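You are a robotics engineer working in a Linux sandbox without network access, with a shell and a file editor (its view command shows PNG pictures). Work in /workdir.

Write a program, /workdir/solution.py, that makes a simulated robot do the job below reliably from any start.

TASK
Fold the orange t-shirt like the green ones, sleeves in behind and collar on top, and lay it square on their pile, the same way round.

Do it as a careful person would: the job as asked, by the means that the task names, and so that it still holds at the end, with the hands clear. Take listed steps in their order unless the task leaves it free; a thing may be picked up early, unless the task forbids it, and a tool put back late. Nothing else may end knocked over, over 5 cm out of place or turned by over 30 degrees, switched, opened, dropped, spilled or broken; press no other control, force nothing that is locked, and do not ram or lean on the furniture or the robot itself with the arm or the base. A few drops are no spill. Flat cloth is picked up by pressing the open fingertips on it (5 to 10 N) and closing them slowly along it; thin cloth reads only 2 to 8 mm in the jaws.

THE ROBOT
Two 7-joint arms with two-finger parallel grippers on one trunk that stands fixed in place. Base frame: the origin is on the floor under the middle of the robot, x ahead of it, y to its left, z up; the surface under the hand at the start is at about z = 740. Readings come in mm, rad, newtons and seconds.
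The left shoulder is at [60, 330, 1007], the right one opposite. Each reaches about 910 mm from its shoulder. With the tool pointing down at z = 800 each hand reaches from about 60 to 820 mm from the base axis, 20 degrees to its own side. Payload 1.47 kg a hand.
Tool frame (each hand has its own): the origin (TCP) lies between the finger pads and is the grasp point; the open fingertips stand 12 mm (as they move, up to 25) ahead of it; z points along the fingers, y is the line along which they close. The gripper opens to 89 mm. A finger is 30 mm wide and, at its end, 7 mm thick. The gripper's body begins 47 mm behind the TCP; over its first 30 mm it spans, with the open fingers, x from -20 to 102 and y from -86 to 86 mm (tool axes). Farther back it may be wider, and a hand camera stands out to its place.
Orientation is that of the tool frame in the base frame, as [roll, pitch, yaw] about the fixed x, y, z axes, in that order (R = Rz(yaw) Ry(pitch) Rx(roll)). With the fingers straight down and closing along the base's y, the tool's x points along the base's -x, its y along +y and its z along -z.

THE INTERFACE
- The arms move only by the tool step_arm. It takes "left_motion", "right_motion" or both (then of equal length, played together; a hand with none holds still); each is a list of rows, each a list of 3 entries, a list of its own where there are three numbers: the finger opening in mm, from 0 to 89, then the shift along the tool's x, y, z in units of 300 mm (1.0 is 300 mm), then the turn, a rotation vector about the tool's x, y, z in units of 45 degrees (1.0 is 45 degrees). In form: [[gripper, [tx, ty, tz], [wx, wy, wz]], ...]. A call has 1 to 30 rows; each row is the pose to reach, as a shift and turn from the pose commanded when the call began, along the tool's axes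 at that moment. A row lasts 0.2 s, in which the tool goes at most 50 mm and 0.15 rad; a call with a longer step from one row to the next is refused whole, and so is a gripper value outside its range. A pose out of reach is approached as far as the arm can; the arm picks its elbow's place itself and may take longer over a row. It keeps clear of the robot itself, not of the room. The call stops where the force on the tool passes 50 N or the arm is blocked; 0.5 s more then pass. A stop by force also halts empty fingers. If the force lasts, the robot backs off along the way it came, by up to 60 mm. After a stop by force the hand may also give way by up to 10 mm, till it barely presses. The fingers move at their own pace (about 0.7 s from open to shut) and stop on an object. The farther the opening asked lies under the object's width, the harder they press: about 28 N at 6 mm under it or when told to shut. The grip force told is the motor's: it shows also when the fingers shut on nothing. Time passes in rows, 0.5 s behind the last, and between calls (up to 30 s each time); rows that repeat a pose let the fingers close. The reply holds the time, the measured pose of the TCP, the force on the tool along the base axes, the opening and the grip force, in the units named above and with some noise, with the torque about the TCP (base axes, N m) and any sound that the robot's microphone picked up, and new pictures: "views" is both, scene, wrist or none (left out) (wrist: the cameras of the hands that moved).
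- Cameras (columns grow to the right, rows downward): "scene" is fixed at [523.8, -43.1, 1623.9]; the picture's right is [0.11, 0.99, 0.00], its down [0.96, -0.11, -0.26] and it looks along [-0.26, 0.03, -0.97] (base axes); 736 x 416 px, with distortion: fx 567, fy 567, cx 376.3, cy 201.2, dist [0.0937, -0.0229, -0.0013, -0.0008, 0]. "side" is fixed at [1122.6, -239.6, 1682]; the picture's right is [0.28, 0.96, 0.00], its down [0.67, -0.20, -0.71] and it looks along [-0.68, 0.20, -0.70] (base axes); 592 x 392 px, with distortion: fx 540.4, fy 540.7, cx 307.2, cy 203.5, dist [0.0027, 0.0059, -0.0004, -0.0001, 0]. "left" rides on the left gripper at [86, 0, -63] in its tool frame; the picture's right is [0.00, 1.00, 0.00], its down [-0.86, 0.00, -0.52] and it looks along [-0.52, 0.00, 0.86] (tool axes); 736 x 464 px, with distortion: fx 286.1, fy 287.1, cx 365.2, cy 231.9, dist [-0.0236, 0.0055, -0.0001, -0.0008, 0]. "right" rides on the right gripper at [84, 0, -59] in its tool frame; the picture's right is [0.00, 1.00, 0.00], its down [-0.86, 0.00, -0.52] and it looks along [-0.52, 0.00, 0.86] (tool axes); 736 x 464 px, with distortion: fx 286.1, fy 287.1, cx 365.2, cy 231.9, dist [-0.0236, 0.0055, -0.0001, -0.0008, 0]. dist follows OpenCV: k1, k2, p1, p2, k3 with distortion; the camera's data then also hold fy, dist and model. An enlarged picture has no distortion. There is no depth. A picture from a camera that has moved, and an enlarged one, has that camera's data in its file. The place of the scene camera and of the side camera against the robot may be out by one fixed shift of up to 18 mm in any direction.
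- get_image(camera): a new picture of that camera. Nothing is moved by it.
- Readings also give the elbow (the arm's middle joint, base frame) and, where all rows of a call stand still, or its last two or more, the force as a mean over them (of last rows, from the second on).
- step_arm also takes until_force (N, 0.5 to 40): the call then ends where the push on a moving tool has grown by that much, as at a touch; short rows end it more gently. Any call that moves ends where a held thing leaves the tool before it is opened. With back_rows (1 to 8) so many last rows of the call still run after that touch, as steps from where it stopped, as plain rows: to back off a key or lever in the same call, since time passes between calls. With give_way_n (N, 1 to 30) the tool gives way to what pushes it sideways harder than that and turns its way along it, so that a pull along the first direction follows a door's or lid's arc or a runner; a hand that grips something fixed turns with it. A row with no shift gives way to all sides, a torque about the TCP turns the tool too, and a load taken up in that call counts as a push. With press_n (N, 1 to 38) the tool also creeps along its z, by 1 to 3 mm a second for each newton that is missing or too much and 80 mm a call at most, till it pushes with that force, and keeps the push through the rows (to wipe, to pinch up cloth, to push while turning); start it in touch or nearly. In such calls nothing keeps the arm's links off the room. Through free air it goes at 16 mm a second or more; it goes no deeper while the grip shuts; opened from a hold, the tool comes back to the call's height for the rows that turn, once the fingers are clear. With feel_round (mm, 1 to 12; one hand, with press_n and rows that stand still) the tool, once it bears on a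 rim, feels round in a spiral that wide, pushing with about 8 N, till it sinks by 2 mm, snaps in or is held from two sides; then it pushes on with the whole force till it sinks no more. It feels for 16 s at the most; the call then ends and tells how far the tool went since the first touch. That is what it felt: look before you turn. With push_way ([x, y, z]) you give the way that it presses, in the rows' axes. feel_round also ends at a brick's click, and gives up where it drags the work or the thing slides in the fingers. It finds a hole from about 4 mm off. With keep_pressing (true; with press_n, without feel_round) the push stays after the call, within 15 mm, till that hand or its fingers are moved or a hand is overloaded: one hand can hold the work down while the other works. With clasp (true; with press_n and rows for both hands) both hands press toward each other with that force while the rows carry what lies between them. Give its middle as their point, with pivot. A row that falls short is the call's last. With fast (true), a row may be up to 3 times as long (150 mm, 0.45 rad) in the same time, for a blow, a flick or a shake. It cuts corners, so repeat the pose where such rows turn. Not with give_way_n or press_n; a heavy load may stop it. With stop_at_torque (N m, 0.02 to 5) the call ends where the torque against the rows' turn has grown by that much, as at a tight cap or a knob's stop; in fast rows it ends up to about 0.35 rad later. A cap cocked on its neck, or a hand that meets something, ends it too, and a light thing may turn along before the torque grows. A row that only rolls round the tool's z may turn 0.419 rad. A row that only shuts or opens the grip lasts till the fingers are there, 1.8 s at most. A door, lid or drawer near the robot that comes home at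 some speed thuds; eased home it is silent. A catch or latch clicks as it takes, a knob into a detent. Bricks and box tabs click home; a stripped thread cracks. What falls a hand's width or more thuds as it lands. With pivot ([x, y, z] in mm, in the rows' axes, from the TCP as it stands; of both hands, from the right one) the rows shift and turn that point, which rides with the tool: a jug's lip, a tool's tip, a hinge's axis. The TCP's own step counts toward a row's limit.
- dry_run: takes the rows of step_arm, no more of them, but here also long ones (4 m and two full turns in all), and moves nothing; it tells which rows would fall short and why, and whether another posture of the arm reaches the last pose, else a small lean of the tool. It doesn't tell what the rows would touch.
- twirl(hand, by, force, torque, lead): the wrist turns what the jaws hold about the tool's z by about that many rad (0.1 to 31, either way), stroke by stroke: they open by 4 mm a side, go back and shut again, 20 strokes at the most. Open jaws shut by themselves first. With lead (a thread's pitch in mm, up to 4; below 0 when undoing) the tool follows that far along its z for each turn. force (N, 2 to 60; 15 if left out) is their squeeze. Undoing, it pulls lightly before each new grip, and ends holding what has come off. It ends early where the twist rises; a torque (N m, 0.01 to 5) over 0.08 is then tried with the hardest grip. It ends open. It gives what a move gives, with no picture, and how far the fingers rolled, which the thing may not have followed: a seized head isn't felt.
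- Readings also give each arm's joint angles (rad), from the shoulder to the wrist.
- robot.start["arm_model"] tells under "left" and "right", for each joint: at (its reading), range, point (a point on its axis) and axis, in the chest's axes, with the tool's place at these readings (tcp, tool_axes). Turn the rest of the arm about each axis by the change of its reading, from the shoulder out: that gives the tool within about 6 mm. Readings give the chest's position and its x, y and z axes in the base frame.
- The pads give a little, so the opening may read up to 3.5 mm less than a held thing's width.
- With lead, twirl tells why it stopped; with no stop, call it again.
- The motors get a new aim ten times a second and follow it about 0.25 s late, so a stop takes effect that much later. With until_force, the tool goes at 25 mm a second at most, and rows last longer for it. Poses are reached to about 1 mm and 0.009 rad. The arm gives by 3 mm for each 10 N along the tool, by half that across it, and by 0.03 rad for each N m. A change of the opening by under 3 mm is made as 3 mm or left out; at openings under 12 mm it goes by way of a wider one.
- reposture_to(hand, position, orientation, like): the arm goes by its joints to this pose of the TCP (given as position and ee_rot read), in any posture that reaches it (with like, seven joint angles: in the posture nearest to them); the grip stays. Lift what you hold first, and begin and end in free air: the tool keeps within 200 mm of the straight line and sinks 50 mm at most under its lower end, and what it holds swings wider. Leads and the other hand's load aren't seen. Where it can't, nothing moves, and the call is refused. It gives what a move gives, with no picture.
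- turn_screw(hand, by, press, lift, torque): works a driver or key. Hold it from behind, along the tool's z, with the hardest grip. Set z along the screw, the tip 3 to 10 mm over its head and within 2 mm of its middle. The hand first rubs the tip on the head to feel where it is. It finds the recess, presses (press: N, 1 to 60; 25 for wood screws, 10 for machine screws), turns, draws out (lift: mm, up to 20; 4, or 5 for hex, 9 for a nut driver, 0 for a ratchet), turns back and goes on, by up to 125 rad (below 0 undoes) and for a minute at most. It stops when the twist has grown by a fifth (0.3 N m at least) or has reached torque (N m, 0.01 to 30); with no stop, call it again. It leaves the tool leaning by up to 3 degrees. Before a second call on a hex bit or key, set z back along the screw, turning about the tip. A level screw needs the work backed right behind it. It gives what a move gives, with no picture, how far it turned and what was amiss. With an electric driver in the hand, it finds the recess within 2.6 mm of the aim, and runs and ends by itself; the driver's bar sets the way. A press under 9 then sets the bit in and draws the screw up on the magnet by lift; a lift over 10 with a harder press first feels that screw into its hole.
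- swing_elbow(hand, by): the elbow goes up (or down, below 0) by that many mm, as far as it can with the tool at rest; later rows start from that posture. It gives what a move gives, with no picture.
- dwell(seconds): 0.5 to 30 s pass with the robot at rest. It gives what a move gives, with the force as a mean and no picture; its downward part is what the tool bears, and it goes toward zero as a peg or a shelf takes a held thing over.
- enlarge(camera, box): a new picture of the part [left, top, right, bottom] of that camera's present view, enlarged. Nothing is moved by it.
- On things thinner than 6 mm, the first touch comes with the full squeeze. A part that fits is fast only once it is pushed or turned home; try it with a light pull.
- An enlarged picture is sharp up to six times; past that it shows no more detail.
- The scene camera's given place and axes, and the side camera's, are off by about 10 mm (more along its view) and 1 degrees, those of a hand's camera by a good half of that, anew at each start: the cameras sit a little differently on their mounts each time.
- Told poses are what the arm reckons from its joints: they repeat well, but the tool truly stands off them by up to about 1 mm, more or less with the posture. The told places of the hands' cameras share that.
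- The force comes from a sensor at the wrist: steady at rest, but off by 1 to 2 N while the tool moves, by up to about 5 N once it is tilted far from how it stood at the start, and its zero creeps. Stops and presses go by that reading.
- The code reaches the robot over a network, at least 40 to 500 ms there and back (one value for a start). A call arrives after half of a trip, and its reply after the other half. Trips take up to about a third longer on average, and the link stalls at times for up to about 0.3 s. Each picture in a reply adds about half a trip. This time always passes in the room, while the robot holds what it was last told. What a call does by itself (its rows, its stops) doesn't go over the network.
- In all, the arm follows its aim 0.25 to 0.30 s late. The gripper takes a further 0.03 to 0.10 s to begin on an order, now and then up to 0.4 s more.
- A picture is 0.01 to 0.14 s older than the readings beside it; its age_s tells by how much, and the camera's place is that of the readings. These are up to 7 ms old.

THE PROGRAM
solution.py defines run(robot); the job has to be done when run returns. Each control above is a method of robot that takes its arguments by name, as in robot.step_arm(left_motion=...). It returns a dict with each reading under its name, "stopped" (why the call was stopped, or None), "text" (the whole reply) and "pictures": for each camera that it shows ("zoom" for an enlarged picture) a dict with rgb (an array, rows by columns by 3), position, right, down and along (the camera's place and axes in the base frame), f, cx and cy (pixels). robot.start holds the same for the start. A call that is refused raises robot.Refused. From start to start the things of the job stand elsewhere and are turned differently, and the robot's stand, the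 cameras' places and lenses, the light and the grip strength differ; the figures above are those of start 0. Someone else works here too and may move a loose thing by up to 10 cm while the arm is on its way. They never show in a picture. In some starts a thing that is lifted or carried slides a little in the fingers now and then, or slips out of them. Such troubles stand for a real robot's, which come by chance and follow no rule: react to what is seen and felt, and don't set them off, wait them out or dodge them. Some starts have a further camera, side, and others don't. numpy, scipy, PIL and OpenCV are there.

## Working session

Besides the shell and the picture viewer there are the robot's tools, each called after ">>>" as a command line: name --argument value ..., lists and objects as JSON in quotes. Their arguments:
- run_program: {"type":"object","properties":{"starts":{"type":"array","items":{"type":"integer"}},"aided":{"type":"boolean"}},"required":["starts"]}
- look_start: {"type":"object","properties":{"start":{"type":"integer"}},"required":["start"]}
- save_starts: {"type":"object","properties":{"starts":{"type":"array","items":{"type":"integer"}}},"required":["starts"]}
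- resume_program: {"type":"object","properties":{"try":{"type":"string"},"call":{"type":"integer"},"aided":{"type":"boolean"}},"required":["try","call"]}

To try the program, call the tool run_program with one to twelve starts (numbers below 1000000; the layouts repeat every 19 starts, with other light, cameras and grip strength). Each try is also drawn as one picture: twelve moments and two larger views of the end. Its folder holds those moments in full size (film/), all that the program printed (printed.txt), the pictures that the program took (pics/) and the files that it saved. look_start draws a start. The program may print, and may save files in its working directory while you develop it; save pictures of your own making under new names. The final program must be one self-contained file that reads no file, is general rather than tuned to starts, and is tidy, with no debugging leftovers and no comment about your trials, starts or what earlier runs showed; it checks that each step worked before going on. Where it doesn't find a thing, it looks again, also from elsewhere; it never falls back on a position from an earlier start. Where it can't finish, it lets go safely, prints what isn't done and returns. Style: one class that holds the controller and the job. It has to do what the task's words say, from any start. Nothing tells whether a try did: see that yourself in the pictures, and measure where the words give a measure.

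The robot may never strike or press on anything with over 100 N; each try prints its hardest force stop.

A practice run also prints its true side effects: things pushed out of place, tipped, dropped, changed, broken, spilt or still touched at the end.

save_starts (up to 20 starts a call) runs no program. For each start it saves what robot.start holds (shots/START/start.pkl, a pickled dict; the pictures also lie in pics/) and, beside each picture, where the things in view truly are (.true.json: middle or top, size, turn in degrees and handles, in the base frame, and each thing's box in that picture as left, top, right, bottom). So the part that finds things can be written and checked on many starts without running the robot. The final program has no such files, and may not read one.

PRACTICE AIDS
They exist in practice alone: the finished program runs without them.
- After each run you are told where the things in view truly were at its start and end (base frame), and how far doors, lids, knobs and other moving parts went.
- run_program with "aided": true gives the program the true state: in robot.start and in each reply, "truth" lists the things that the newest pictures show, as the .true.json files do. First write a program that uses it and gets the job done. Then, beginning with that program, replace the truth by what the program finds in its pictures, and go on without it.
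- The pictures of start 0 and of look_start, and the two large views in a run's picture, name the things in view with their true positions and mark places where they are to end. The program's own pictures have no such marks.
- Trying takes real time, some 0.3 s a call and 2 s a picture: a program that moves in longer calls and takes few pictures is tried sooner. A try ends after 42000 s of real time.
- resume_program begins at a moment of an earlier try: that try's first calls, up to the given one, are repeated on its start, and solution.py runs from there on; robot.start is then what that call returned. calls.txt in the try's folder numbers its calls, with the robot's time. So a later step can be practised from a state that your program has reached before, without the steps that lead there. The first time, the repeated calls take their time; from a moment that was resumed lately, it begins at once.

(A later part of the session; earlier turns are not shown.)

View /workdir/viz/a.png

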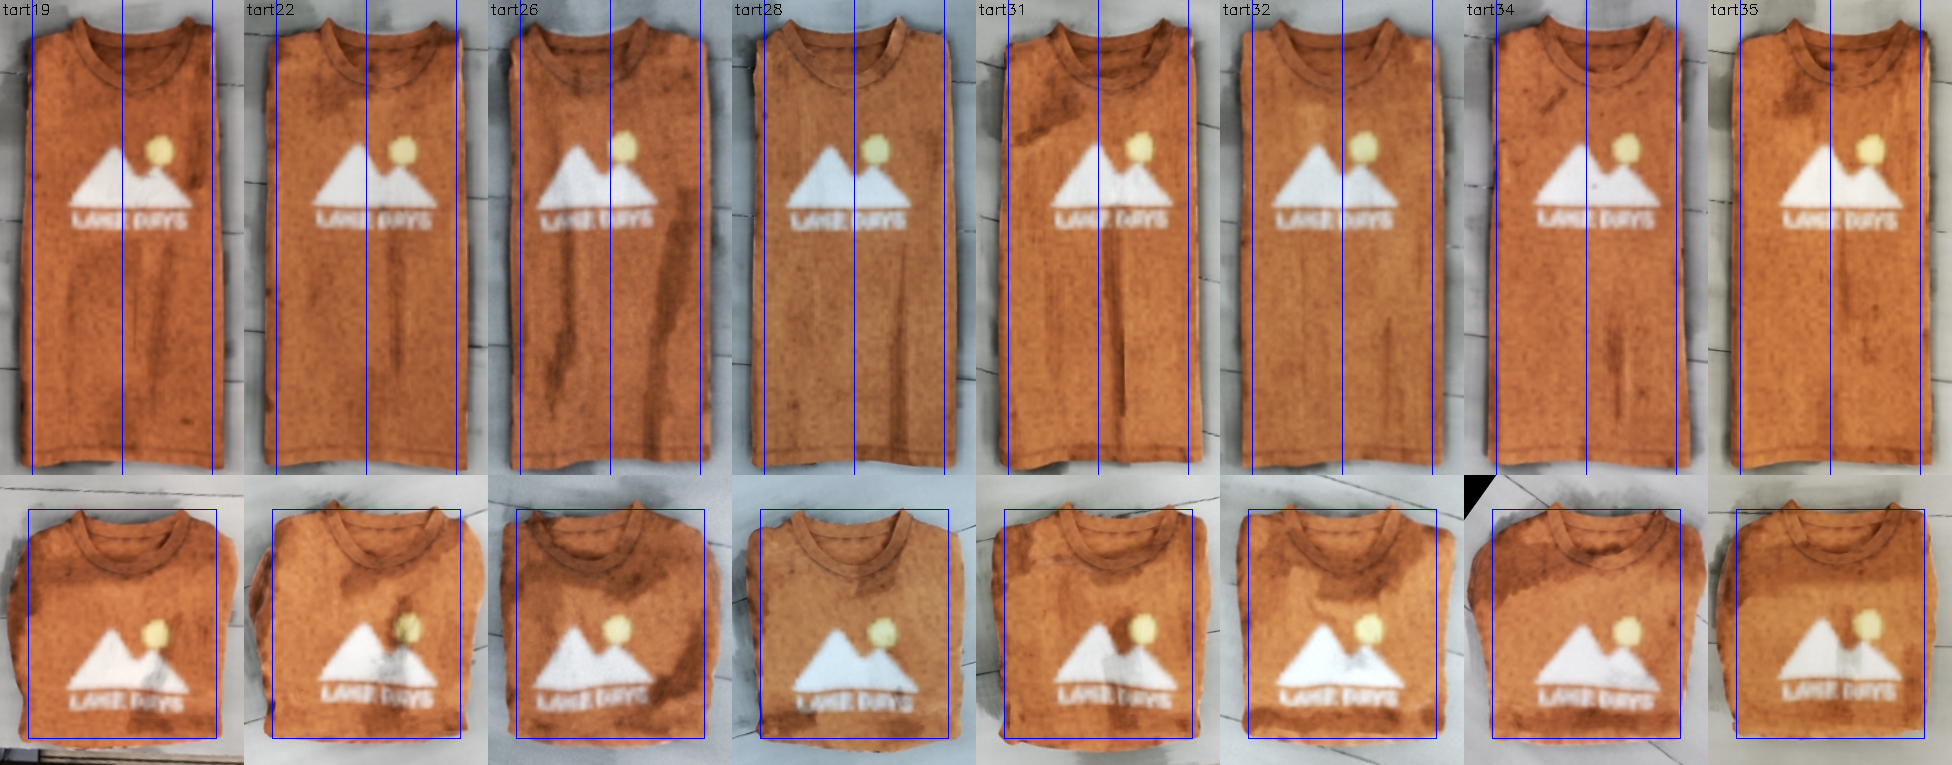

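```bash
cd /workdir && cat dev/main.py
```

```text
"""Fold the orange t-shirt like the green ones and lay it on their pile.

The shirt lies face up. Each side is pinched along its fold line, lifted until it hangs
and laid down over itself, which tucks side and sleeve in behind. The strip that is left
is pinched across its middle, so that it hangs in half, and is laid on the pile from the
collar end to the fold.

Lengths are in mm and angles in degrees. A frame is (x, y, heading) on the table; in it,
u runs from a garment's near edge toward its collar and v to the left.
"""
import cv2
import numpy as np
from scipy.optimize import least_squares
from scipy.spatial import cKDTree
from scipy.spatial.transform import Rotation

TABLE = 740.0
TIP = 25.0                      # shut fingertips ahead of the TCP
DOWN = np.diag([-1.0, 1.0, -1.0])
BASE = np.zeros(3)
SIDE = {'left': 1, 'right': -1}


def turn(axis, degrees):
    return Rotation.from_euler(axis, degrees, degrees=True).as_matrix()


def to_base(frame, points):
    return np.asarray(points, float) @ turn('z', frame[2])[:2, :2].T + frame[:2]


def to_frame(frame, points):
    return (np.asarray(points, float) - frame[:2]) @ turn('z', frame[2])[:2, :2]


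def shifted(frame, u=0.0, v=0.0, heading=0.0):
    return np.r_[to_base(frame, [u, v]), frame[2] + heading]


def camera_axes(picture):
    return np.array([picture[key] for key in ('right', 'down', 'along')], float).T


def hand_pose(frame, u, v, z, spin, lean=0.0, pitch=0.0):
    """The TCP's pose with the fingertips at (u, v, z), leaning toward +v, pitched toward +u."""
    axes = turn('z', frame[2]) @ turn('y', -pitch) @ turn('x', lean) @ turn('z', spin) @ DOWN
    return np.r_[to_base(frame, [u, v]), z] - TIP * axes[:, 2], axes


class ShirtFolder:
    CLOTH = TABLE + 4           # height of the flat shirt's outline
    STRIP = TABLE + 8           # height of the outline once the sides are folded
    SHOULDER_INSET = 7.5        # the fold lines lie this far inside the pile's width ...
    HEM_INSET = -2.5            # ... more so at the shoulders, which spread while they hang
    FOLD_LOSS = 18.0            # length that the cross fold's bend takes up
    DRAW = 45.0
    HAND_ROOM = 150.0
    GRIP_LEAN = 18.0
    CARRY_LEAN = 32.0
    GRIP_INSET = 34.0
    GRIP_OPENING = 44.0

    def __init__(self, robot):
        self.robot = robot
        self.state = robot.start
        self.arms = robot.start['arm_model']
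        self.chest = np.array(robot.start['chest position'], float)
        self.opening = {hand: 89.0 for hand in SIDE}
        self.cameras = {}               # each hand camera's place and axes in its tool frame
        for hand in SIDE:
            place, axes = self.pose(hand)
            picture = robot.start['pictures'][hand]
            self.cameras[hand] = axes.T @ (picture['position'] - place), axes.T @ camera_axes(picture)
        eye, axes = self.cameras['right']
        picture = robot.start['pictures']['right']
        top_row = np.arctan2(-axes[0, 2], axes[2, 2]) - np.arctan(picture['cy'] / picture['f'])
        fingertips = np.arctan2(eye[0] - 15, 12 - eye[2])
        self.camera_tilt = np.degrees(top_row + fingertips) / 2     # of the view's clear middle
        self.mount = np.zeros(6)        # correction of the right camera: turn (rad), shift
        self.pattern = None             # the open shirt's outline in its frame
        self.pile = self.pile_outline = self.pile_length = self.pile_width = None
        self.pile_top = TABLE + 40

    # ------------------------------------------------------------------ kinematics

    def forward(self, hand, joints):
        """The TCP's place and axes, and each joint's point and axis."""
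        arm = self.arms[hand]
        points = np.array(arm['point']) + self.chest
        axes = np.array(arm['axis'])
        turns = Rotation.from_rotvec(axes * (joints - arm['at'])[:, None]).as_matrix()
        rot, shift = np.eye(3), np.zeros(3)
        for i in range(7):
            point = rot @ points[i] + shift
            axes[i] = rot @ axes[i]
            rot = rot @ turns[i]
            shift = point - rot @ points[i]
            points[i] = point
        tool = rot @ np.array(arm['tool_axes']).T
        return rot @ (arm['tcp'] + self.chest) + shift, tool, points, axes

    def posture(self, hand, pose):
        """Elbow-up joint angles for a pose, and by how much they miss it."""
        place, tool = pose
        low, high = np.array(self.arms[hand]['range']).T
        shoulder = self.arms[hand]['point'][0] + self.chest
        bearing = -SIDE[hand] * np.arctan2(place[1] - shoulder[1], place[0] - shoulder[0])
        seed = np.array([bearing - 0.3, 0.4, 0.3, 1.9, 0.0, 1.0, 0.0])
        pull = 0.3 * np.array([1, 0.1, 1, 0, 0.3, 0, 0])
        joints = seed.copy()
        for step in range(40):
            tcp, rot, points, axes = self.forward(hand, joints)
            error = np.r_[(place - tcp) / 300, Rotation.from_matrix(tool @ rot.T).as_rotvec()]
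            jacobian = np.vstack([np.cross(axes, tcp - points).T / 300, axes.T])
            inverse = jacobian.T @ np.linalg.inv(jacobian @ jacobian.T + 1e-3 * np.eye(6))
            change = inverse @ error
            if step < 30:
                change += (np.eye(7) - inverse @ jacobian) @ (pull * (seed - joints))
            joints += change * 0.3 / max(0.3, np.abs(change).max())
            joints[6] = (joints[6] + np.pi) % (2 * np.pi) - np.pi
            joints[:6] = np.clip(joints, low + 0.03, high - 0.03)[:6]
        return joints, 300 * np.linalg.norm(error)

    def strain(self, hand, pose):
        """0 for a pose well within reach and clear of the other arm's base, else more."""
        joints, miss = self.posture(hand, pose)
        wrist = self.forward(hand, joints)[2][[4, 6]]
        other = self.arms['left' if hand == 'right' else 'right']['point'][0] + self.chest
        gap = np.linalg.norm(wrist[:, :2] - other[:2], axis=1).min()
        bend = max(0.0, 0.95 - joints[3], joints[3] - 2.95)
        return max(0.0, miss - 2) + 50 * bend + max(0.0, 180 - gap)

    def easiest(self, hand, options, poses):
        """The first option whose poses are all easy to reach, else the least strained."""
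        strains = []
        for option in options:
            strains.append(sum(self.strain(hand, pose) for pose in poses(option)))
            if strains[-1] == 0:
                break
        return options[int(np.argmin(strains))]

    # ---------------------------------------------------------------------- motion

    def pose(self, hand):
        return (np.array(self.state[hand + '_position'], float),
                Rotation.from_euler('xyz', self.state[hand + '_ee_rot']).as_matrix())

    def play(self, paths, **options):
        """Run (place, axes, opening) rows for one or both hands; False if cut short."""
        for first in range(0, len(next(iter(paths.values()))), 30):
            motions = {}
            for hand, path in paths.items():
                place, axes = self.pose(hand)
                motions[hand + '_motion'] = [
                    [float(opening), (axes.T @ (p - place) / 300).tolist(),
                     (Rotation.from_matrix(axes.T @ r).as_rotvec() / (np.pi / 4)).tolist()]
                    for p, r, opening in path[first:first + 30]]
                self.opening[hand] = motions[hand + '_motion'][-1][0]
            self.state = self.robot.step_arm(**motions, **options)
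            misses = [np.linalg.norm(self.pose(hand)[0] - path[first:first + 30][-1][0])
                      for hand, path in paths.items()]
            if self.state['stopped'] or (max(misses) > 8 and 'press_n' not in options):
                return False
        return True

    def move(self, routes, opening=None, step=40.0, **options):
        """Take the hands through their lists of poses together, in straight lines."""
        paths = {hand: [] for hand in routes}
        last = {hand: self.pose(hand) for hand in routes}
        for goals in zip(*routes.values()):
            legs = {hand: (goal[0] - last[hand][0], Rotation.from_matrix(last[hand][1].T @ goal[1]))
                    for hand, goal in zip(routes, goals)}
            rows = int(np.ceil(max(max(np.linalg.norm(shift) / step, rot.magnitude() / 0.12, 1)
                                   for shift, rot in legs.values())))
            for hand, (shift, rot) in legs.items():
                place, axes = last[hand]
                width = self.opening[hand] if opening is None else opening
                paths[hand] += [(place + shift * f, axes @ Rotation.from_rotvec(rot.as_rotvec() * f).as_matrix(), width)
                                for f in np.arange(1, rows + 1) / rows]
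            last = dict(zip(routes, goals))
        return self.play(paths, **options)

    def set_opening(self, hands, opening):
        self.play({hand: [(*self.pose(hand), opening)] for hand in hands})

    def travel(self, hand, pose):
        """Bring an empty hand to a pose in free air, with the elbow up."""
        try:
            self.state = self.robot.reposture_to(
                hand=hand, position=pose[0].tolist(), like=self.posture(hand, pose)[0].tolist(),
                orientation=Rotation.from_matrix(pose[1]).as_euler('xyz').tolist())
        except self.robot.Refused:
            self.move({hand: [pose]})
        return np.linalg.norm(self.pose(hand)[0] - pose[0]) < 10

    def park(self, hand):
        self.travel(hand, hand_pose(BASE, 400, 430 * SIDE[hand], TABLE + 280, 135))

    def pinch(self, opening):
        """Press both hands' open fingertips on the cloth and shut them slowly along it."""
        widths = [opening] * 4 + list(np.arange(opening - 4.5, 12, -4.5)) + [0.0, 0.0]
        self.play({hand: [(*self.pose(hand), width) for width in widths] for hand in SIDE}, press_n=7)

    def holds(self, least=1.5):
        return all(least < self.state[hand + '_gripper_width'] < 20 for hand in SIDE)

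    # ---------------------------------------------------------------------- seeing

    @staticmethod
    def colour_mask(rgb, colour):
        hsv = cv2.cvtColor(rgb, cv2.COLOR_RGB2HSV)
        grey = (hsv[..., 1] < 70) & (hsv[..., 2] > 90) & (hsv[..., 2] < 250)
        white = np.median(rgb[grey], axis=0) if grey.mean() > 0.05 else np.ones(3)
        image = cv2.GaussianBlur((rgb * (white.mean() / white)).astype(np.float32), (0, 0), 0.8)
        red, green, blue = np.moveaxis(image, -1, 0)
        total = red + green + blue + 30
        if colour == 'orange':
            mask = ((red - np.maximum(green, blue)) / total > 0.11) & (red > 65)
        else:
            mask = (green - np.maximum(red, 0.9 * blue)) / total > 0.06
            if mask.any():      # the lit top of the pile, without its dark sides
                mask &= green > 0.55 * np.percentile(green[mask], 70)
        return cv2.morphologyEx(mask.astype(np.uint8), cv2.MORPH_OPEN, np.ones((3, 3), np.uint8))

    def blind_spots(self, picture, camera):
        """Where an edge says nothing of the cloth: the picture's rim and the hand's fingers."""
        blind = np.ones(picture['rgb'].shape[:2], np.uint8)
        blind[4:-4, 4:-4] = 0
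        if camera in SIDE:
            eye, axes = self.cameras[camera]
            half = self.state[camera + '_gripper_width'] / 2
            parts = [[[x, side * y, z] for x in (-22, 22) for z, outer in ((TIP + 4, 16), (-30, 45))
                      for y in (half - 8, half + outer)] for side in (1, -1)]
            parts.append([[x, y, -40] for x in (-30, 40) for y in (-90, 90)])
            for corners in parts:
                seen = (corners - eye) @ axes
                pixels = seen[:, :2] / seen[:, 2:] * picture['f'] + [picture['cx'], picture['cy']]
                cv2.fillConvexPoly(blind, cv2.convexHull(pixels.astype(np.int32)), 1)
        return blind > 0

    def on_plane(self, view, z, mount=None):
        """Where a view's rays meet the height z."""
        if mount is None:
            mount = self.mount if view['camera'] == 'right' else np.zeros(6)
        rays = view['rays'] @ (view['axes'] @ Rotation.from_rotvec(mount[:3]).as_matrix()).T
        eye = view['eye'] + view['axes'] @ mount[3:]
        return eye[:2] + rays[:, :2] * ((z - eye[2]) / np.minimum(rays[:, 2:], -1e-3))

    def view(self, camera, colour, picture=None):
        """The rays to the outline of the largest patch of that colour on the table."""
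        picture = picture or self.robot.get_image(camera=camera)['pictures'][camera]
        lens = np.array([[picture['f'], 0, picture['cx']],
                         [0, picture.get('fy', picture['f']), picture['cy']], [0, 0, 1]])
        distortion = np.array(picture.get('dist', np.zeros(5)), float)
        blind = self.blind_spots(picture, camera)
        best = {'camera': camera, 'eye': np.array(picture['position'], float), 'axes': camera_axes(picture),
                'rays': np.zeros((0, 3)), 'area': 0.0, 'middle': None, 'whole': False}
        mask = self.colour_mask(picture['rgb'], colour)
        for contour in cv2.findContours(mask, cv2.RETR_EXTERNAL, cv2.CHAIN_APPROX_NONE)[0]:
            if cv2.contourArea(contour) < 600:
                continue
            flat = cv2.undistortPoints(contour.astype(np.float32), lens, distortion)[:, 0]
            rays = np.c_[flat, np.ones(len(flat))]
            patch = cv2.moments(self.on_plane({**best, 'rays': rays}, TABLE).astype(np.float32))
            x, y = np.array([patch['m10'], patch['m01']]) / max(patch['m00'], 1)
            if patch['m00'] > best['area'] and 120 < x < 900 and abs(y) < 750:
                clear = ~blind[contour[:, 0, 1], contour[:, 0, 0]]
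                best.update(rays=rays[clear], area=patch['m00'], middle=np.array([x, y]), whole=clear.all())
        return best

    def look(self, colour, spot, spin, height):
        """The right camera's view from straight over a spot, as near that height as it gets."""
        eye = self.cameras['right'][0]

        def over(rise):
            axes = turn('z', spin) @ turn('y', self.camera_tilt) @ DOWN
            return np.r_[spot, TABLE + rise] - axes @ eye, axes
        rise = self.easiest('right', np.arange(height, 280, -40), lambda rise: [over(rise)])
        self.travel('right', over(rise))
        return self.view('right', colour)

    def find(self, colour):
        """Roughly where the cloth of that colour lies."""
        views = [self.view(camera, colour) for camera in ('scene', 'right')]
        for spot in ((450, -50), (420, -400), (420, 150), (560, -200)):
            best = max(views, key=lambda view: view['area'])
            if best['area'] > 8000:
                return best['middle']
            views = [self.look(colour, np.array(spot), -135, 520)]
        raise RuntimeError(f'no {colour} shirt is to be seen')

    def shirt_views(self, spot):
        """Two views that show the shirt's whole outline between them."""
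        first = self.look('orange', spot - [20, 40], -90, 490)
        if first['area'] < 8000:
            first = self.look('orange', self.find('orange') - [20, 40], -90, 490)
        if first['area'] < 8000:
            raise RuntimeError('the orange shirt is not to be seen')
        return [first, self.look('orange', first['middle'] - [0, 60], 180, 490)]

    def calibrate(self, views):
        """Correct the right camera's mount so that its views of the flat shirt agree."""
        spread = np.array([0.007] * 3 + [5.0] * 3)

        def disagreement(scaled):
            outlines = [self.on_plane(view, self.CLOTH, scaled * spread) for view in views]
            return np.concatenate([cKDTree(own).query(other[::6])[0].clip(0, 30)
                                   for own in outlines for other in outlines if other is not own])
        fit = least_squares(lambda scaled: np.r_[disagreement(scaled), 2 * scaled], np.zeros(6),
                            loss='cauchy', f_scale=4, max_nfev=40)
        agreed = np.percentile(disagreement(fit.x), 40) < 2.5 and np.abs(fit.x).max() < 6
        if agreed:
            self.mount = fit.x * spread
        return agreed

    # ------------------------------------------------------------------- measuring

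    @staticmethod
    def mirror_frame(outline):
        """The frame of a shirt lying open, on its line of symmetry and its hem."""
        tree, few = cKDTree(outline), outline[::10]
        middle = (outline.min(axis=0) + outline.max(axis=0)) / 2

        def axis(guess):
            return shifted(np.r_[middle, guess[1]], v=guess[0])

        def mismatch(guess):
            return tree.query(to_base(axis(guess), to_frame(axis(guess), few) * [1, -1]))[0]
        guesses = [(offset, heading) for offset in range(-80, 81, 10) for heading in range(-48, 49, 4)]
        guess = min(guesses, key=lambda guess: mismatch(guess).clip(0, 30).mean())
        fit = least_squares(mismatch, guess, loss='cauchy', f_scale=4)
        u, v = to_frame(axis(fit.x), outline).T
        hem = np.median(u[u < u.min() + 20])
        is_open = np.median(fit.fun) < 4 and u[np.abs(v).argmax()] > (hem + u.max()) / 2
        return shifted(axis(fit.x), u=hem) if is_open else None

    @staticmethod
    def register(model, outline, guess):
        """The frame in which the model's points lie on the outline, and the share that do."""
        tree = cKDTree(outline)

        def gaps(frame):
            return tree.query(to_base(frame, model[::6]))[0]
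        guesses = [shifted(guess, u, v) for u in range(-100, 101, 20) for v in range(-100, 101, 20)]
        guess = min(guesses, key=lambda frame: gaps(frame).clip(0, 40).mean())
        for scale in (15, 4):
            guess = least_squares(gaps, guess, loss='cauchy', f_scale=scale, x_scale=[1, 1, 0.2]).x
        return guess, np.mean(gaps(guess) < 10)

    @staticmethod
    def side_line(points, side, length):
        """(slope, offset) of a folded side, from the outline in the garment's frame."""
        u, v = points.T
        chosen = (side * v > 30) & (u > 0.1 * length) & (u < 0.78 * length)
        if chosen.sum() < 20:
            raise RuntimeError('a side of the garment is not to be seen')
        return np.polyfit(u[chosen], v[chosen], 1)

    def square_up(self, outline, heading):
        """The frame, length and mean width of a folded garment."""
        frame = np.array([0, 0, heading])
        for _ in range(3):
            points = to_frame(frame, outline)
            low, high = points.min(axis=0), points.max(axis=0)
            frame = shifted(frame, low[0], (low[1] + high[1]) / 2)
            u, v = to_frame(frame, outline).T
            left, right = (self.side_line(np.c_[u, v], side, u.max()) for side in (1, -1))
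            slope, offset = (left + right) / 2
            near = np.median(u[(np.abs(v) < 60) & (u < 40)])
            frame = shifted(frame, near, offset, np.degrees(np.arctan(slope)))
        length = to_frame(frame, outline)[:, 0].max()
        return frame, length, np.polyval(left - right, length / 2)

    def survey_shirt(self):
        """Calibrate on the open shirt; return its frame and keep its outline."""
        self.park('left')
        for _ in range(3):
            views = self.shirt_views(self.find('orange'))
            aside = self.look('orange', views[0]['middle'] - [60, 230], 120, 330)
            if aside['area'] > 8000 and self.calibrate(views + [aside]):
                outline = np.vstack([self.on_plane(view, self.CLOTH) for view in views])
                frame = self.mirror_frame(outline)
                if frame is not None:
                    self.pattern = to_frame(frame, outline)
                    return frame
        raise RuntimeError('the orange shirt does not lie open with its hem toward me')

    def survey_pile(self):
        """Measure the top shirt of the pile, from straight above it."""
        spot = self.find('green') if self.pile is None else to_base(self.pile, [self.pile_length / 2, 0])
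        for _ in range(5):
            view = self.look('green', spot, -90, 390)
            if view['area'] < 8000:
                spot = self.find('green')
                continue
            outline = self.on_plane(view, self.pile_top - 10)
            middle, _, angle = cv2.minAreaRect(outline.astype(np.float32))
            if view['whole'] and np.linalg.norm(middle - spot) < 30:
                break
            spot = np.array(middle)
        else:
            raise RuntimeError('the pile is not to be seen whole')

        def raggedness(heading):
            u, v = to_frame(np.r_[middle, heading], outline).T
            return np.std(u[(u > u.max() - 45) & (np.abs(v) < 0.8 * v.max())])
        heading = max(((angle + quarter + 180) % 360 - 180 for quarter in (0, 90, 180, 270)), key=raggedness)
        self.pile, self.pile_length, self.pile_width = self.square_up(outline, heading)
        self.pile_outline = to_frame(self.pile, outline)

    def feel_pile_top(self):
        def over(z):
            return hand_pose(self.pile, self.pile_length / 2, 0, z, -135)
        self.travel('right', over(TABLE + 170))
        self.move({'right': [over(TABLE + 110)]}, opening=0)
        self.move({'right': [over(TABLE + 5)]}, step=4, until_force=4)
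        self.pile_top = self.pose('right')[0][2] - TIP
        self.move({'right': [over(TABLE + 170)]})
        self.set_opening(['right'], 89)

    # --------------------------------------------------------------------- folding

    def fold_line(self):
        """The (u, v) at which a side is pinched, at the hem and at the shoulder."""
        shoulder = self.pile_width / 2 - self.SHOULDER_INSET
        u, v = self.pattern.T
        top = u[np.abs(np.abs(v) - shoulder) < 4].max()
        return np.array([[22, self.pile_width / 2 - self.HEM_INSET], [top - 23, shoulder]])

    def room_to_pile(self, shirt, side):
        """How far from the shirt's middle line the pile begins on that side."""
        across = side * to_frame(shirt, to_base(self.pile, self.pile_outline))[:, 1]
        return across.min() if across.min() > 0 else np.inf

    def first_fold(self, shirt):
        """Which side goes first, and how far it is drawn past its line.

        Each fold draws the shirt toward its own side. That is used to bring the shirt before
        the robot, as far as the hands stay clear of the pile.
        """
        side = -1 if shirt[1] > 0 else 1
        most = self.room_to_pile(shirt, side) - self.pile_width / 2 - self.HAND_ROOM
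        if most < self.DRAW:
            side, most = -side, np.inf
        toward_middle = -side * shirt[1] - 45
        from_pile = self.pile_width / 2 + self.HAND_ROOM + self.DRAW - 10 - self.room_to_pile(shirt, -side)
        return side, min(max(self.DRAW, toward_middle, from_pile), most)

    def fold_side(self, shirt, side, line, draw):
        """Tuck one side in behind the line; return about where the shirt lies after."""
        far, near = ('left', 'right') if side > 0 else ('right', 'left')
        spots = {near: line[0], far: line[1]}
        flap = (side * self.pattern[:, 1]).max() - line[1][1]
        path = {'hover': (0, 150, 0), 'touch': (0, 2, 0), 'up': (-10, 33, 0), 'hang': (-flap + 3, flap + 25, 1),
                'low': (draw - 10, 17, 1), 'down': (draw, 11, 1), 'out': (draw + 35, 28, 1), 'off': (draw + 50, 150, 0.5)}
        if draw > self.DRAW:
            path['low'] = (self.DRAW - 10, 17, 1)

        def pose(hand, name, tilt):
            (u, v), (outward, rise, leaning), (lean, pitch) = spots[hand], path[name], tilt
            taut = 2.5 * leaning * (1 if hand == far else -1)
            return hand_pose(shirt, u + taut, side * (v + outward), TABLE + rise + 15 * np.sin(np.radians(pitch)),
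                             180, -side * lean * leaning, pitch)
        options = sorted(((lean, pitch) for lean in (35, 25, 15, 5) for pitch in (0, 10, 20, 30)),
                         key=lambda tilt: tilt[1] - tilt[0])
        tilts = {hand: self.easiest(hand, options, lambda tilt: [pose(hand, name, tilt) for name in ('touch', 'hang', 'out')])
                 for hand in spots}

        def go(*names, **options):
            return self.move({hand: [pose(hand, name, tilts[hand]) for name in names] for hand in spots}, **options)
        for hand in ('right', 'left'):
            self.travel(hand, pose(hand, 'hover', tilts[hand]))
        go('hover', 'touch', opening=36)
        self.pinch(36)
        go('up', 'hang', step=20)
        go('low', 'down', step=17)
        self.set_opening(SIDE, 20)
        go('out', step=12)
        go('off')
        self.set_opening(SIDE, 89)
        return shifted(shirt, v=side * (draw + 10))

    def locate_half_folded(self, guess, side):
        """The shirt's frame, by its unfolded side, and the line of its folded one."""
        self.park('left')
        views = self.shirt_views(to_base(guess, [230, -side * 40]))
        outline = np.vstack([self.on_plane(view, self.CLOTH) for view in views])
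        shirt, share = self.register(self.pattern[side * self.pattern[:, 1] < 50], outline, guess)
        return shirt, side * self.side_line(to_frame(shirt, outline), side, self.pattern[:, 0].max())

    def locate_strip(self, guess):
        self.park('left')
        view = self.look('orange', to_base(guess, [230, 0]), guess[2] - 90, 410)
        return self.square_up(self.on_plane(view, self.STRIP), guess[2])

    def stack(self, strip, length, width):
        """Pinch the strip across its middle and lay it on the pile, collar end first."""
        fold = length - self.pile_length - self.FOLD_LOSS
        hang = self.pile_length - 4
        grip = width / 2 - self.GRIP_INSET

        def pose(hand, frame, u, z, lean, pitch=0, wider=1):
            return hand_pose(frame, u, SIDE[hand] * (grip + wider), z, 90, -SIDE[hand] * lean, pitch)

        def at_strip(rise, lean=self.GRIP_LEAN, pitch=0, wider=0):
            return {hand: [pose(hand, strip, fold, TABLE + rise, lean, pitch, wider)] for hand in SIDE}

        def at_pile(hand, u, rise, tilt, wider=1):
            return pose(hand, self.pile, u, self.pile_top + rise, *tilt, wider)

        def laying(hand):
            begin, end, lean = self.pile_length - 3, 15, self.CARRY_LEAN
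            far = self.easiest(hand, [(lean, 40), (lean + 6, 50), (lean + 12, 60)],
                               lambda tilt: [at_pile(hand, begin, hang + 25, tilt), at_pile(hand, begin, hang, tilt)])
            near = self.easiest(hand, [(lean, 10), (lean, 0), (lean + 8, 0), (lean + 14, -10)],
                                lambda tilt: [at_pile(hand, end, 24, tilt)])
            return [at_pile(hand, begin, hang + 25, far), at_pile(hand, begin, hang, far),
                    at_pile(hand, (begin + end) / 2 - 15, hang / 2 + 20, np.add(far, near) / 2),
                    at_pile(hand, end + 4, 36, near), at_pile(hand, end, 24, near),
                    at_pile(hand, end - 5, 60, near, 10), at_pile(hand, end + 10, 150, near, 30)]
        routes = {hand: laying(hand) for hand in SIDE}
        for hand in ('right', 'left'):
            self.travel(hand, at_strip(160, wider=60)[hand][0])
        self.move(at_strip(80), opening=self.GRIP_OPENING)
        self.move(at_strip(6 + 15 * np.sin(np.radians(self.GRIP_LEAN))))
        self.pinch(self.GRIP_OPENING)
        self.move(at_strip(50), step=20)
        self.move(at_strip(self.pile_top - TABLE + hang + 25, self.CARRY_LEAN, 15, 1), step=20)
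        self.move({hand: route[:1] for hand, route in routes.items()}, step=30)
        self.move({hand: route[1:5] for hand, route in routes.items()}, step=20)
        self.set_opening(SIDE, 30)
        self.move({hand: route[5:] for hand, route in routes.items()}, step=15)
        self.move({'left': [hand_pose(BASE, 400, 100, TABLE + 280, 90, -20)]})

    def check(self):
        """How far the shirt's edges lie outside the pile's: near, far, right, left."""
        self.park('left')
        self.set_opening(['right'], 89)
        view = self.look('orange', to_base(self.pile, [self.pile_length / 2, 0]), -90, 410)
        points = to_frame(self.pile, self.on_plane(view, self.pile_top + 15))
        low, high = points.min(axis=0), points.max(axis=0)
        return np.array([-low[0], high[0] - self.pile_length, -low[1] - self.pile_width / 2, high[1] - self.pile_width / 2])

    def do_job(self):
        shirt = self.survey_shirt()
        self.survey_pile()
        self.feel_pile_top()
        self.survey_pile()
        line = self.fold_line()
        side, draw = self.first_fold(shirt)
        shirt = self.fold_side(shirt, side, line, draw)
        shirt, edge = self.locate_half_folded(shirt, side)
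        line[:, 1] -= np.clip(np.polyval(edge, line[:, 0]) - line[:, 1] - 2.5, -8, 8)
        shirt = self.fold_side(shirt, -side, line, self.DRAW)
        self.survey_pile()
        self.stack(*self.locate_strip(shirt))
        return self.check()
```

```bash
cd /workdir && for f in dev/trace.py dev/t2.py dev/mk.sh dev/sum.sh dev/ends.sh dev/tops.py dev/layouts.py; do echo "=== $f"; cat $f; done; ls runs; ls runs/013* | head -30
```

```text
=== dev/trace.py

import pickle, time, os
np.set_printoptions(precision=1, suppress=True, linewidth=220)
import builtins
def print(*a):
    with open('trace.txt', 'a') as f: builtins.print(*a, file=f)
class Spy:
    def __init__(s, robot): s.r = robot; s.t0 = time.time(); s.truth = {}; s.n = 0; s.start = robot.start; s.Refused = robot.Refused
    def __getattr__(s, k):
        f = getattr(s.r, k)
        def g(**kw):
            try: r = f(**kw)
            except s.r.Refused as e:
                print('   REFUSED', k, e); raise
            s.n += 1
            for t in (r.get('truth') or []):
                s.truth[t['name'][:6] + ('' if 'orange' in t['name'] else str(t['centre'][2] > 765))] = t
            if 'left_position' in r:
                print(f"  {s.n:3d} {k[:6]} t={r['clock']} real={time.time()-s.t0:.0f}", *[f"| {h[0]} {np.round(r[h+'_position']).astype(int)} F{np.round(r[h+'_contact_force']).astype(int)} w{r[h+'_gripper_width']} g{r[h+'_gripper_force']:.0f} q{np.array(r[h+'_joint angles'])}" for h in SIDE])
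                for l in r['text'].split('\n'):
                    if not l.startswith(('left_', 'right_', 'clock', 'chest')) and 'joints allow' not in l: print('     !!', l)
            return r
        return g
def traced(s):
    for name in ('survey_shirt', 'survey_pile', 'feel_pile_top', 'fold_line', 'first_fold', 'fold_side', 'locate_half_folded', 'locate_strip', 'stack', 'check', 'calibrate', 'register', 'easiest'):
        def wrap(f, name=name):
            def g(*a, **k):
                r = f(*a, **k)
                if name != 'easiest' or np.size(r) > 1: print('==', name, r)
                if name == 'calibrate': print('   mount', np.degrees(s.mount[:3]), s.mount[3:])
                if name == 'survey_pile':
                    print('   pile', s.pile, round(s.pile_length, 1), round(s.pile_width, 1), round(s.pile_top, 1))
                    t = s.robot.truth.get('foldedTrue')
                    if t: print('   true centre in my pile frame', to_frame(s.pile, t['centre'][:2]), 'dyaw', round(t['yaw'] + 90 - s.pile[2], 1))
                if name in ('survey_shirt', 'locate_half_folded', 'locate_strip', 'check'):
                    t = s.robot.truth.get('orange'); fr = s.pile if name == 'check' else r if name == 'survey_shirt' else r[0]
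                    if t: print('   TRUE corners', to_frame(fr, np.array(t['corners'])[:, :2]).round().tolist(), 'own', to_frame(fr, np.array(t['own_corners'])[:, :2]).round().tolist(), 'neck', to_frame(fr, t['neck'][:2]), 'top', t['top_z'], 'open', t['lies_open'])
                return r
            return g
        if hasattr(s, name): setattr(s, name, wrap(getattr(s, name)))
    return s
def portrait(s):
    for spin, u, v in ((-90, 0.5, -260), (180, 0.5, 0)):
        c = to_base(s.pile, [s.pile_length * u, 0])
        if v: s.travel('right', hand_pose(s.pile, 115, -230, s.pile_top + 90, 90, 28))
        else: s.travel('right', hand_pose(s.pile, 265, 0, s.pile_top + 130, 180, 0, -5))
        s.robot.get_image(camera='right')
=== dev/t2.py
def run(robot):
    s = traced(ShirtFolder(Spy(robot)))
    builtins.print(s.do_job())
    portrait(s)
=== dev/mk.sh
#!/bin/bash
cd /workdir; cat dev/main.py dev/trace.py "$@" > solution.py; python3 -m py_compile solution.py
=== dev/sum.sh
#!/bin/bash
for d in /workdir/runs/$1_start*; do echo "### $d"; grep -v '^  *[0-9]* \(repost\|step_a\)' $d/trace.txt | grep -v "force on the tool changed\|== survey_pile\|== feel\|true centre\|== calibrate\|mount\|   pile \|== stack\|== fold_side\|== fold_line" | cut -c1-${2:-230}; done
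=== dev/ends.sh
#!/bin/bash
cd /workdir; F=""; for d in runs/$1_start*; do F="$F $(ls $d/pics/*_right.png | tail -${2:-3})"; done; python3 dev/m.py viz/a.png ${3:-6} ${4:-330} $F
=== dev/tops.py
# usage: tops.py run  -> rectified strip + final views
import sys,glob,re; sys.path.insert(0,'/workdir/dev')
from rect import *
from scipy.spatial.transform import Rotation
def nums(s): return [float(x) for x in re.findall(r'-?\d+\.?\d*(?:e-?\d+)?',s.replace('float64',''))]
def fix(c,m):
    A=np.array([c[k] for k in('right','down','along')]).T; c['position']=c['position']+A@m[3:]; A=A@Rotation.from_rotvec(m[:3],degrees=True).as_matrix()
    c['right'],c['down'],c['along']=A.T; return c
rows=[[],[]]
for d in sorted(glob.glob(f'/workdir/runs/{sys.argv[1]}_start*')):
    T=open(d+'/trace.txt').read().split('\n')
    m=np.array(nums([l for l in T if 'mount' in l][-1])); p=nums([l for l in T if l.startswith('   pile ')][-1]); st=nums([l for l in T if 'locate_strip' in l][-1])
    fs=sorted(glob.glob(d+'/pics/*_right.png'))
    a=top(fix(load(fs[-4]),m),748,st[:2],st[2],(-15,460),(-122,122),1,grid=False)
    b=top(fix(load(fs[-3]),m),p[5]+18,p[:2],p[2],(-30,260),(-122,122),1,grid=False)
    cv2.rectangle(b,(122-94,260-226),(122+94,260+3),(255,0,0),1)
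    for v in (-90,90,0): cv2.line(a,(122+v,0),(122+v,999),(255,0,0),1)
    cv2.putText(a,d[-6:],(2,14),0,.5,(0,0,0),1)
    rows[0].append(np.vstack([a,b]))
cv2.imwrite('/workdir/viz/a.png',np.hstack(rows[0]))
=== dev/layouts.py
import json,glob,numpy as np,pickle
L={}
for i in range(19):
    T={}
    for f in glob.glob(f'/workdir/shots/{i}/pics/*.true.json'):
        for t in json.load(open(f))['things']:
            k=t['name'] if 'orange' in t['name'] else ('top' if t['centre'][2]>762 else 'low') if 'green' in t['name'] else t['name']
            T[k]=t
    s=T['orange t-shirt']; c=np.array(s['own_corners']); o=(c[0]+c[1])/2; d=np.array(s['neck'])-o
    p=T.get('top')
    L[i]=dict(o=o[:2],yaw=np.degrees(np.arctan2(d[1],d[0])),pc=np.array(p['centre'][:2]),pyaw=p['yaw']+90,size=p['size'],len=np.linalg.norm(d),w=np.linalg.norm(c[0]-c[1]),names=list(T))
if __name__=='__main__':
    for i,l in L.items():
        a=np.radians(l['yaw']); R=np.array([[np.cos(a),np.sin(a)],[-np.sin(a),np.cos(a)]])
        b=np.radians(l['pyaw']); Q=np.array([[np.cos(b),-np.sin(b)],[np.sin(b),np.cos(b)]])
        cs=[R@(l['pc']+Q@[u,v]-l['o']) for u,v in [(-115,95),(115,95)]]
        print(i,l['o'],round(l['yaw'],1),l['pc'],l['pyaw'],l['size'],round(l['len']),round(l['w']),'pile left corners in shirt frame',np.round(cs).tolist(),len(l['names']))
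002_start0
003_start7
004_start7
005_start7
006_start7
007_start7
008_start7
009_start7
010_start7
011_start19
011_start22
011_start28
011_start31
011_start32
011_start35
012_start19
012_start22
012_start31
012_start32
013_start19
013_start22
013_start26
013_start28
013_start31
013_start32
013_start34
013_start35
runs/013_start19:
calls.txt
film
film.png
pics
printed.txt
solution.py
trace.txt

runs/013_start22:
calls.txt
film
film.png
pics
printed.txt
solution.py
trace.txt

runs/013_start26:
calls.txt
film
film.png
pics
printed.txt
solution.py
trace.txt

runs/013_start28:
calls.txt
film
```

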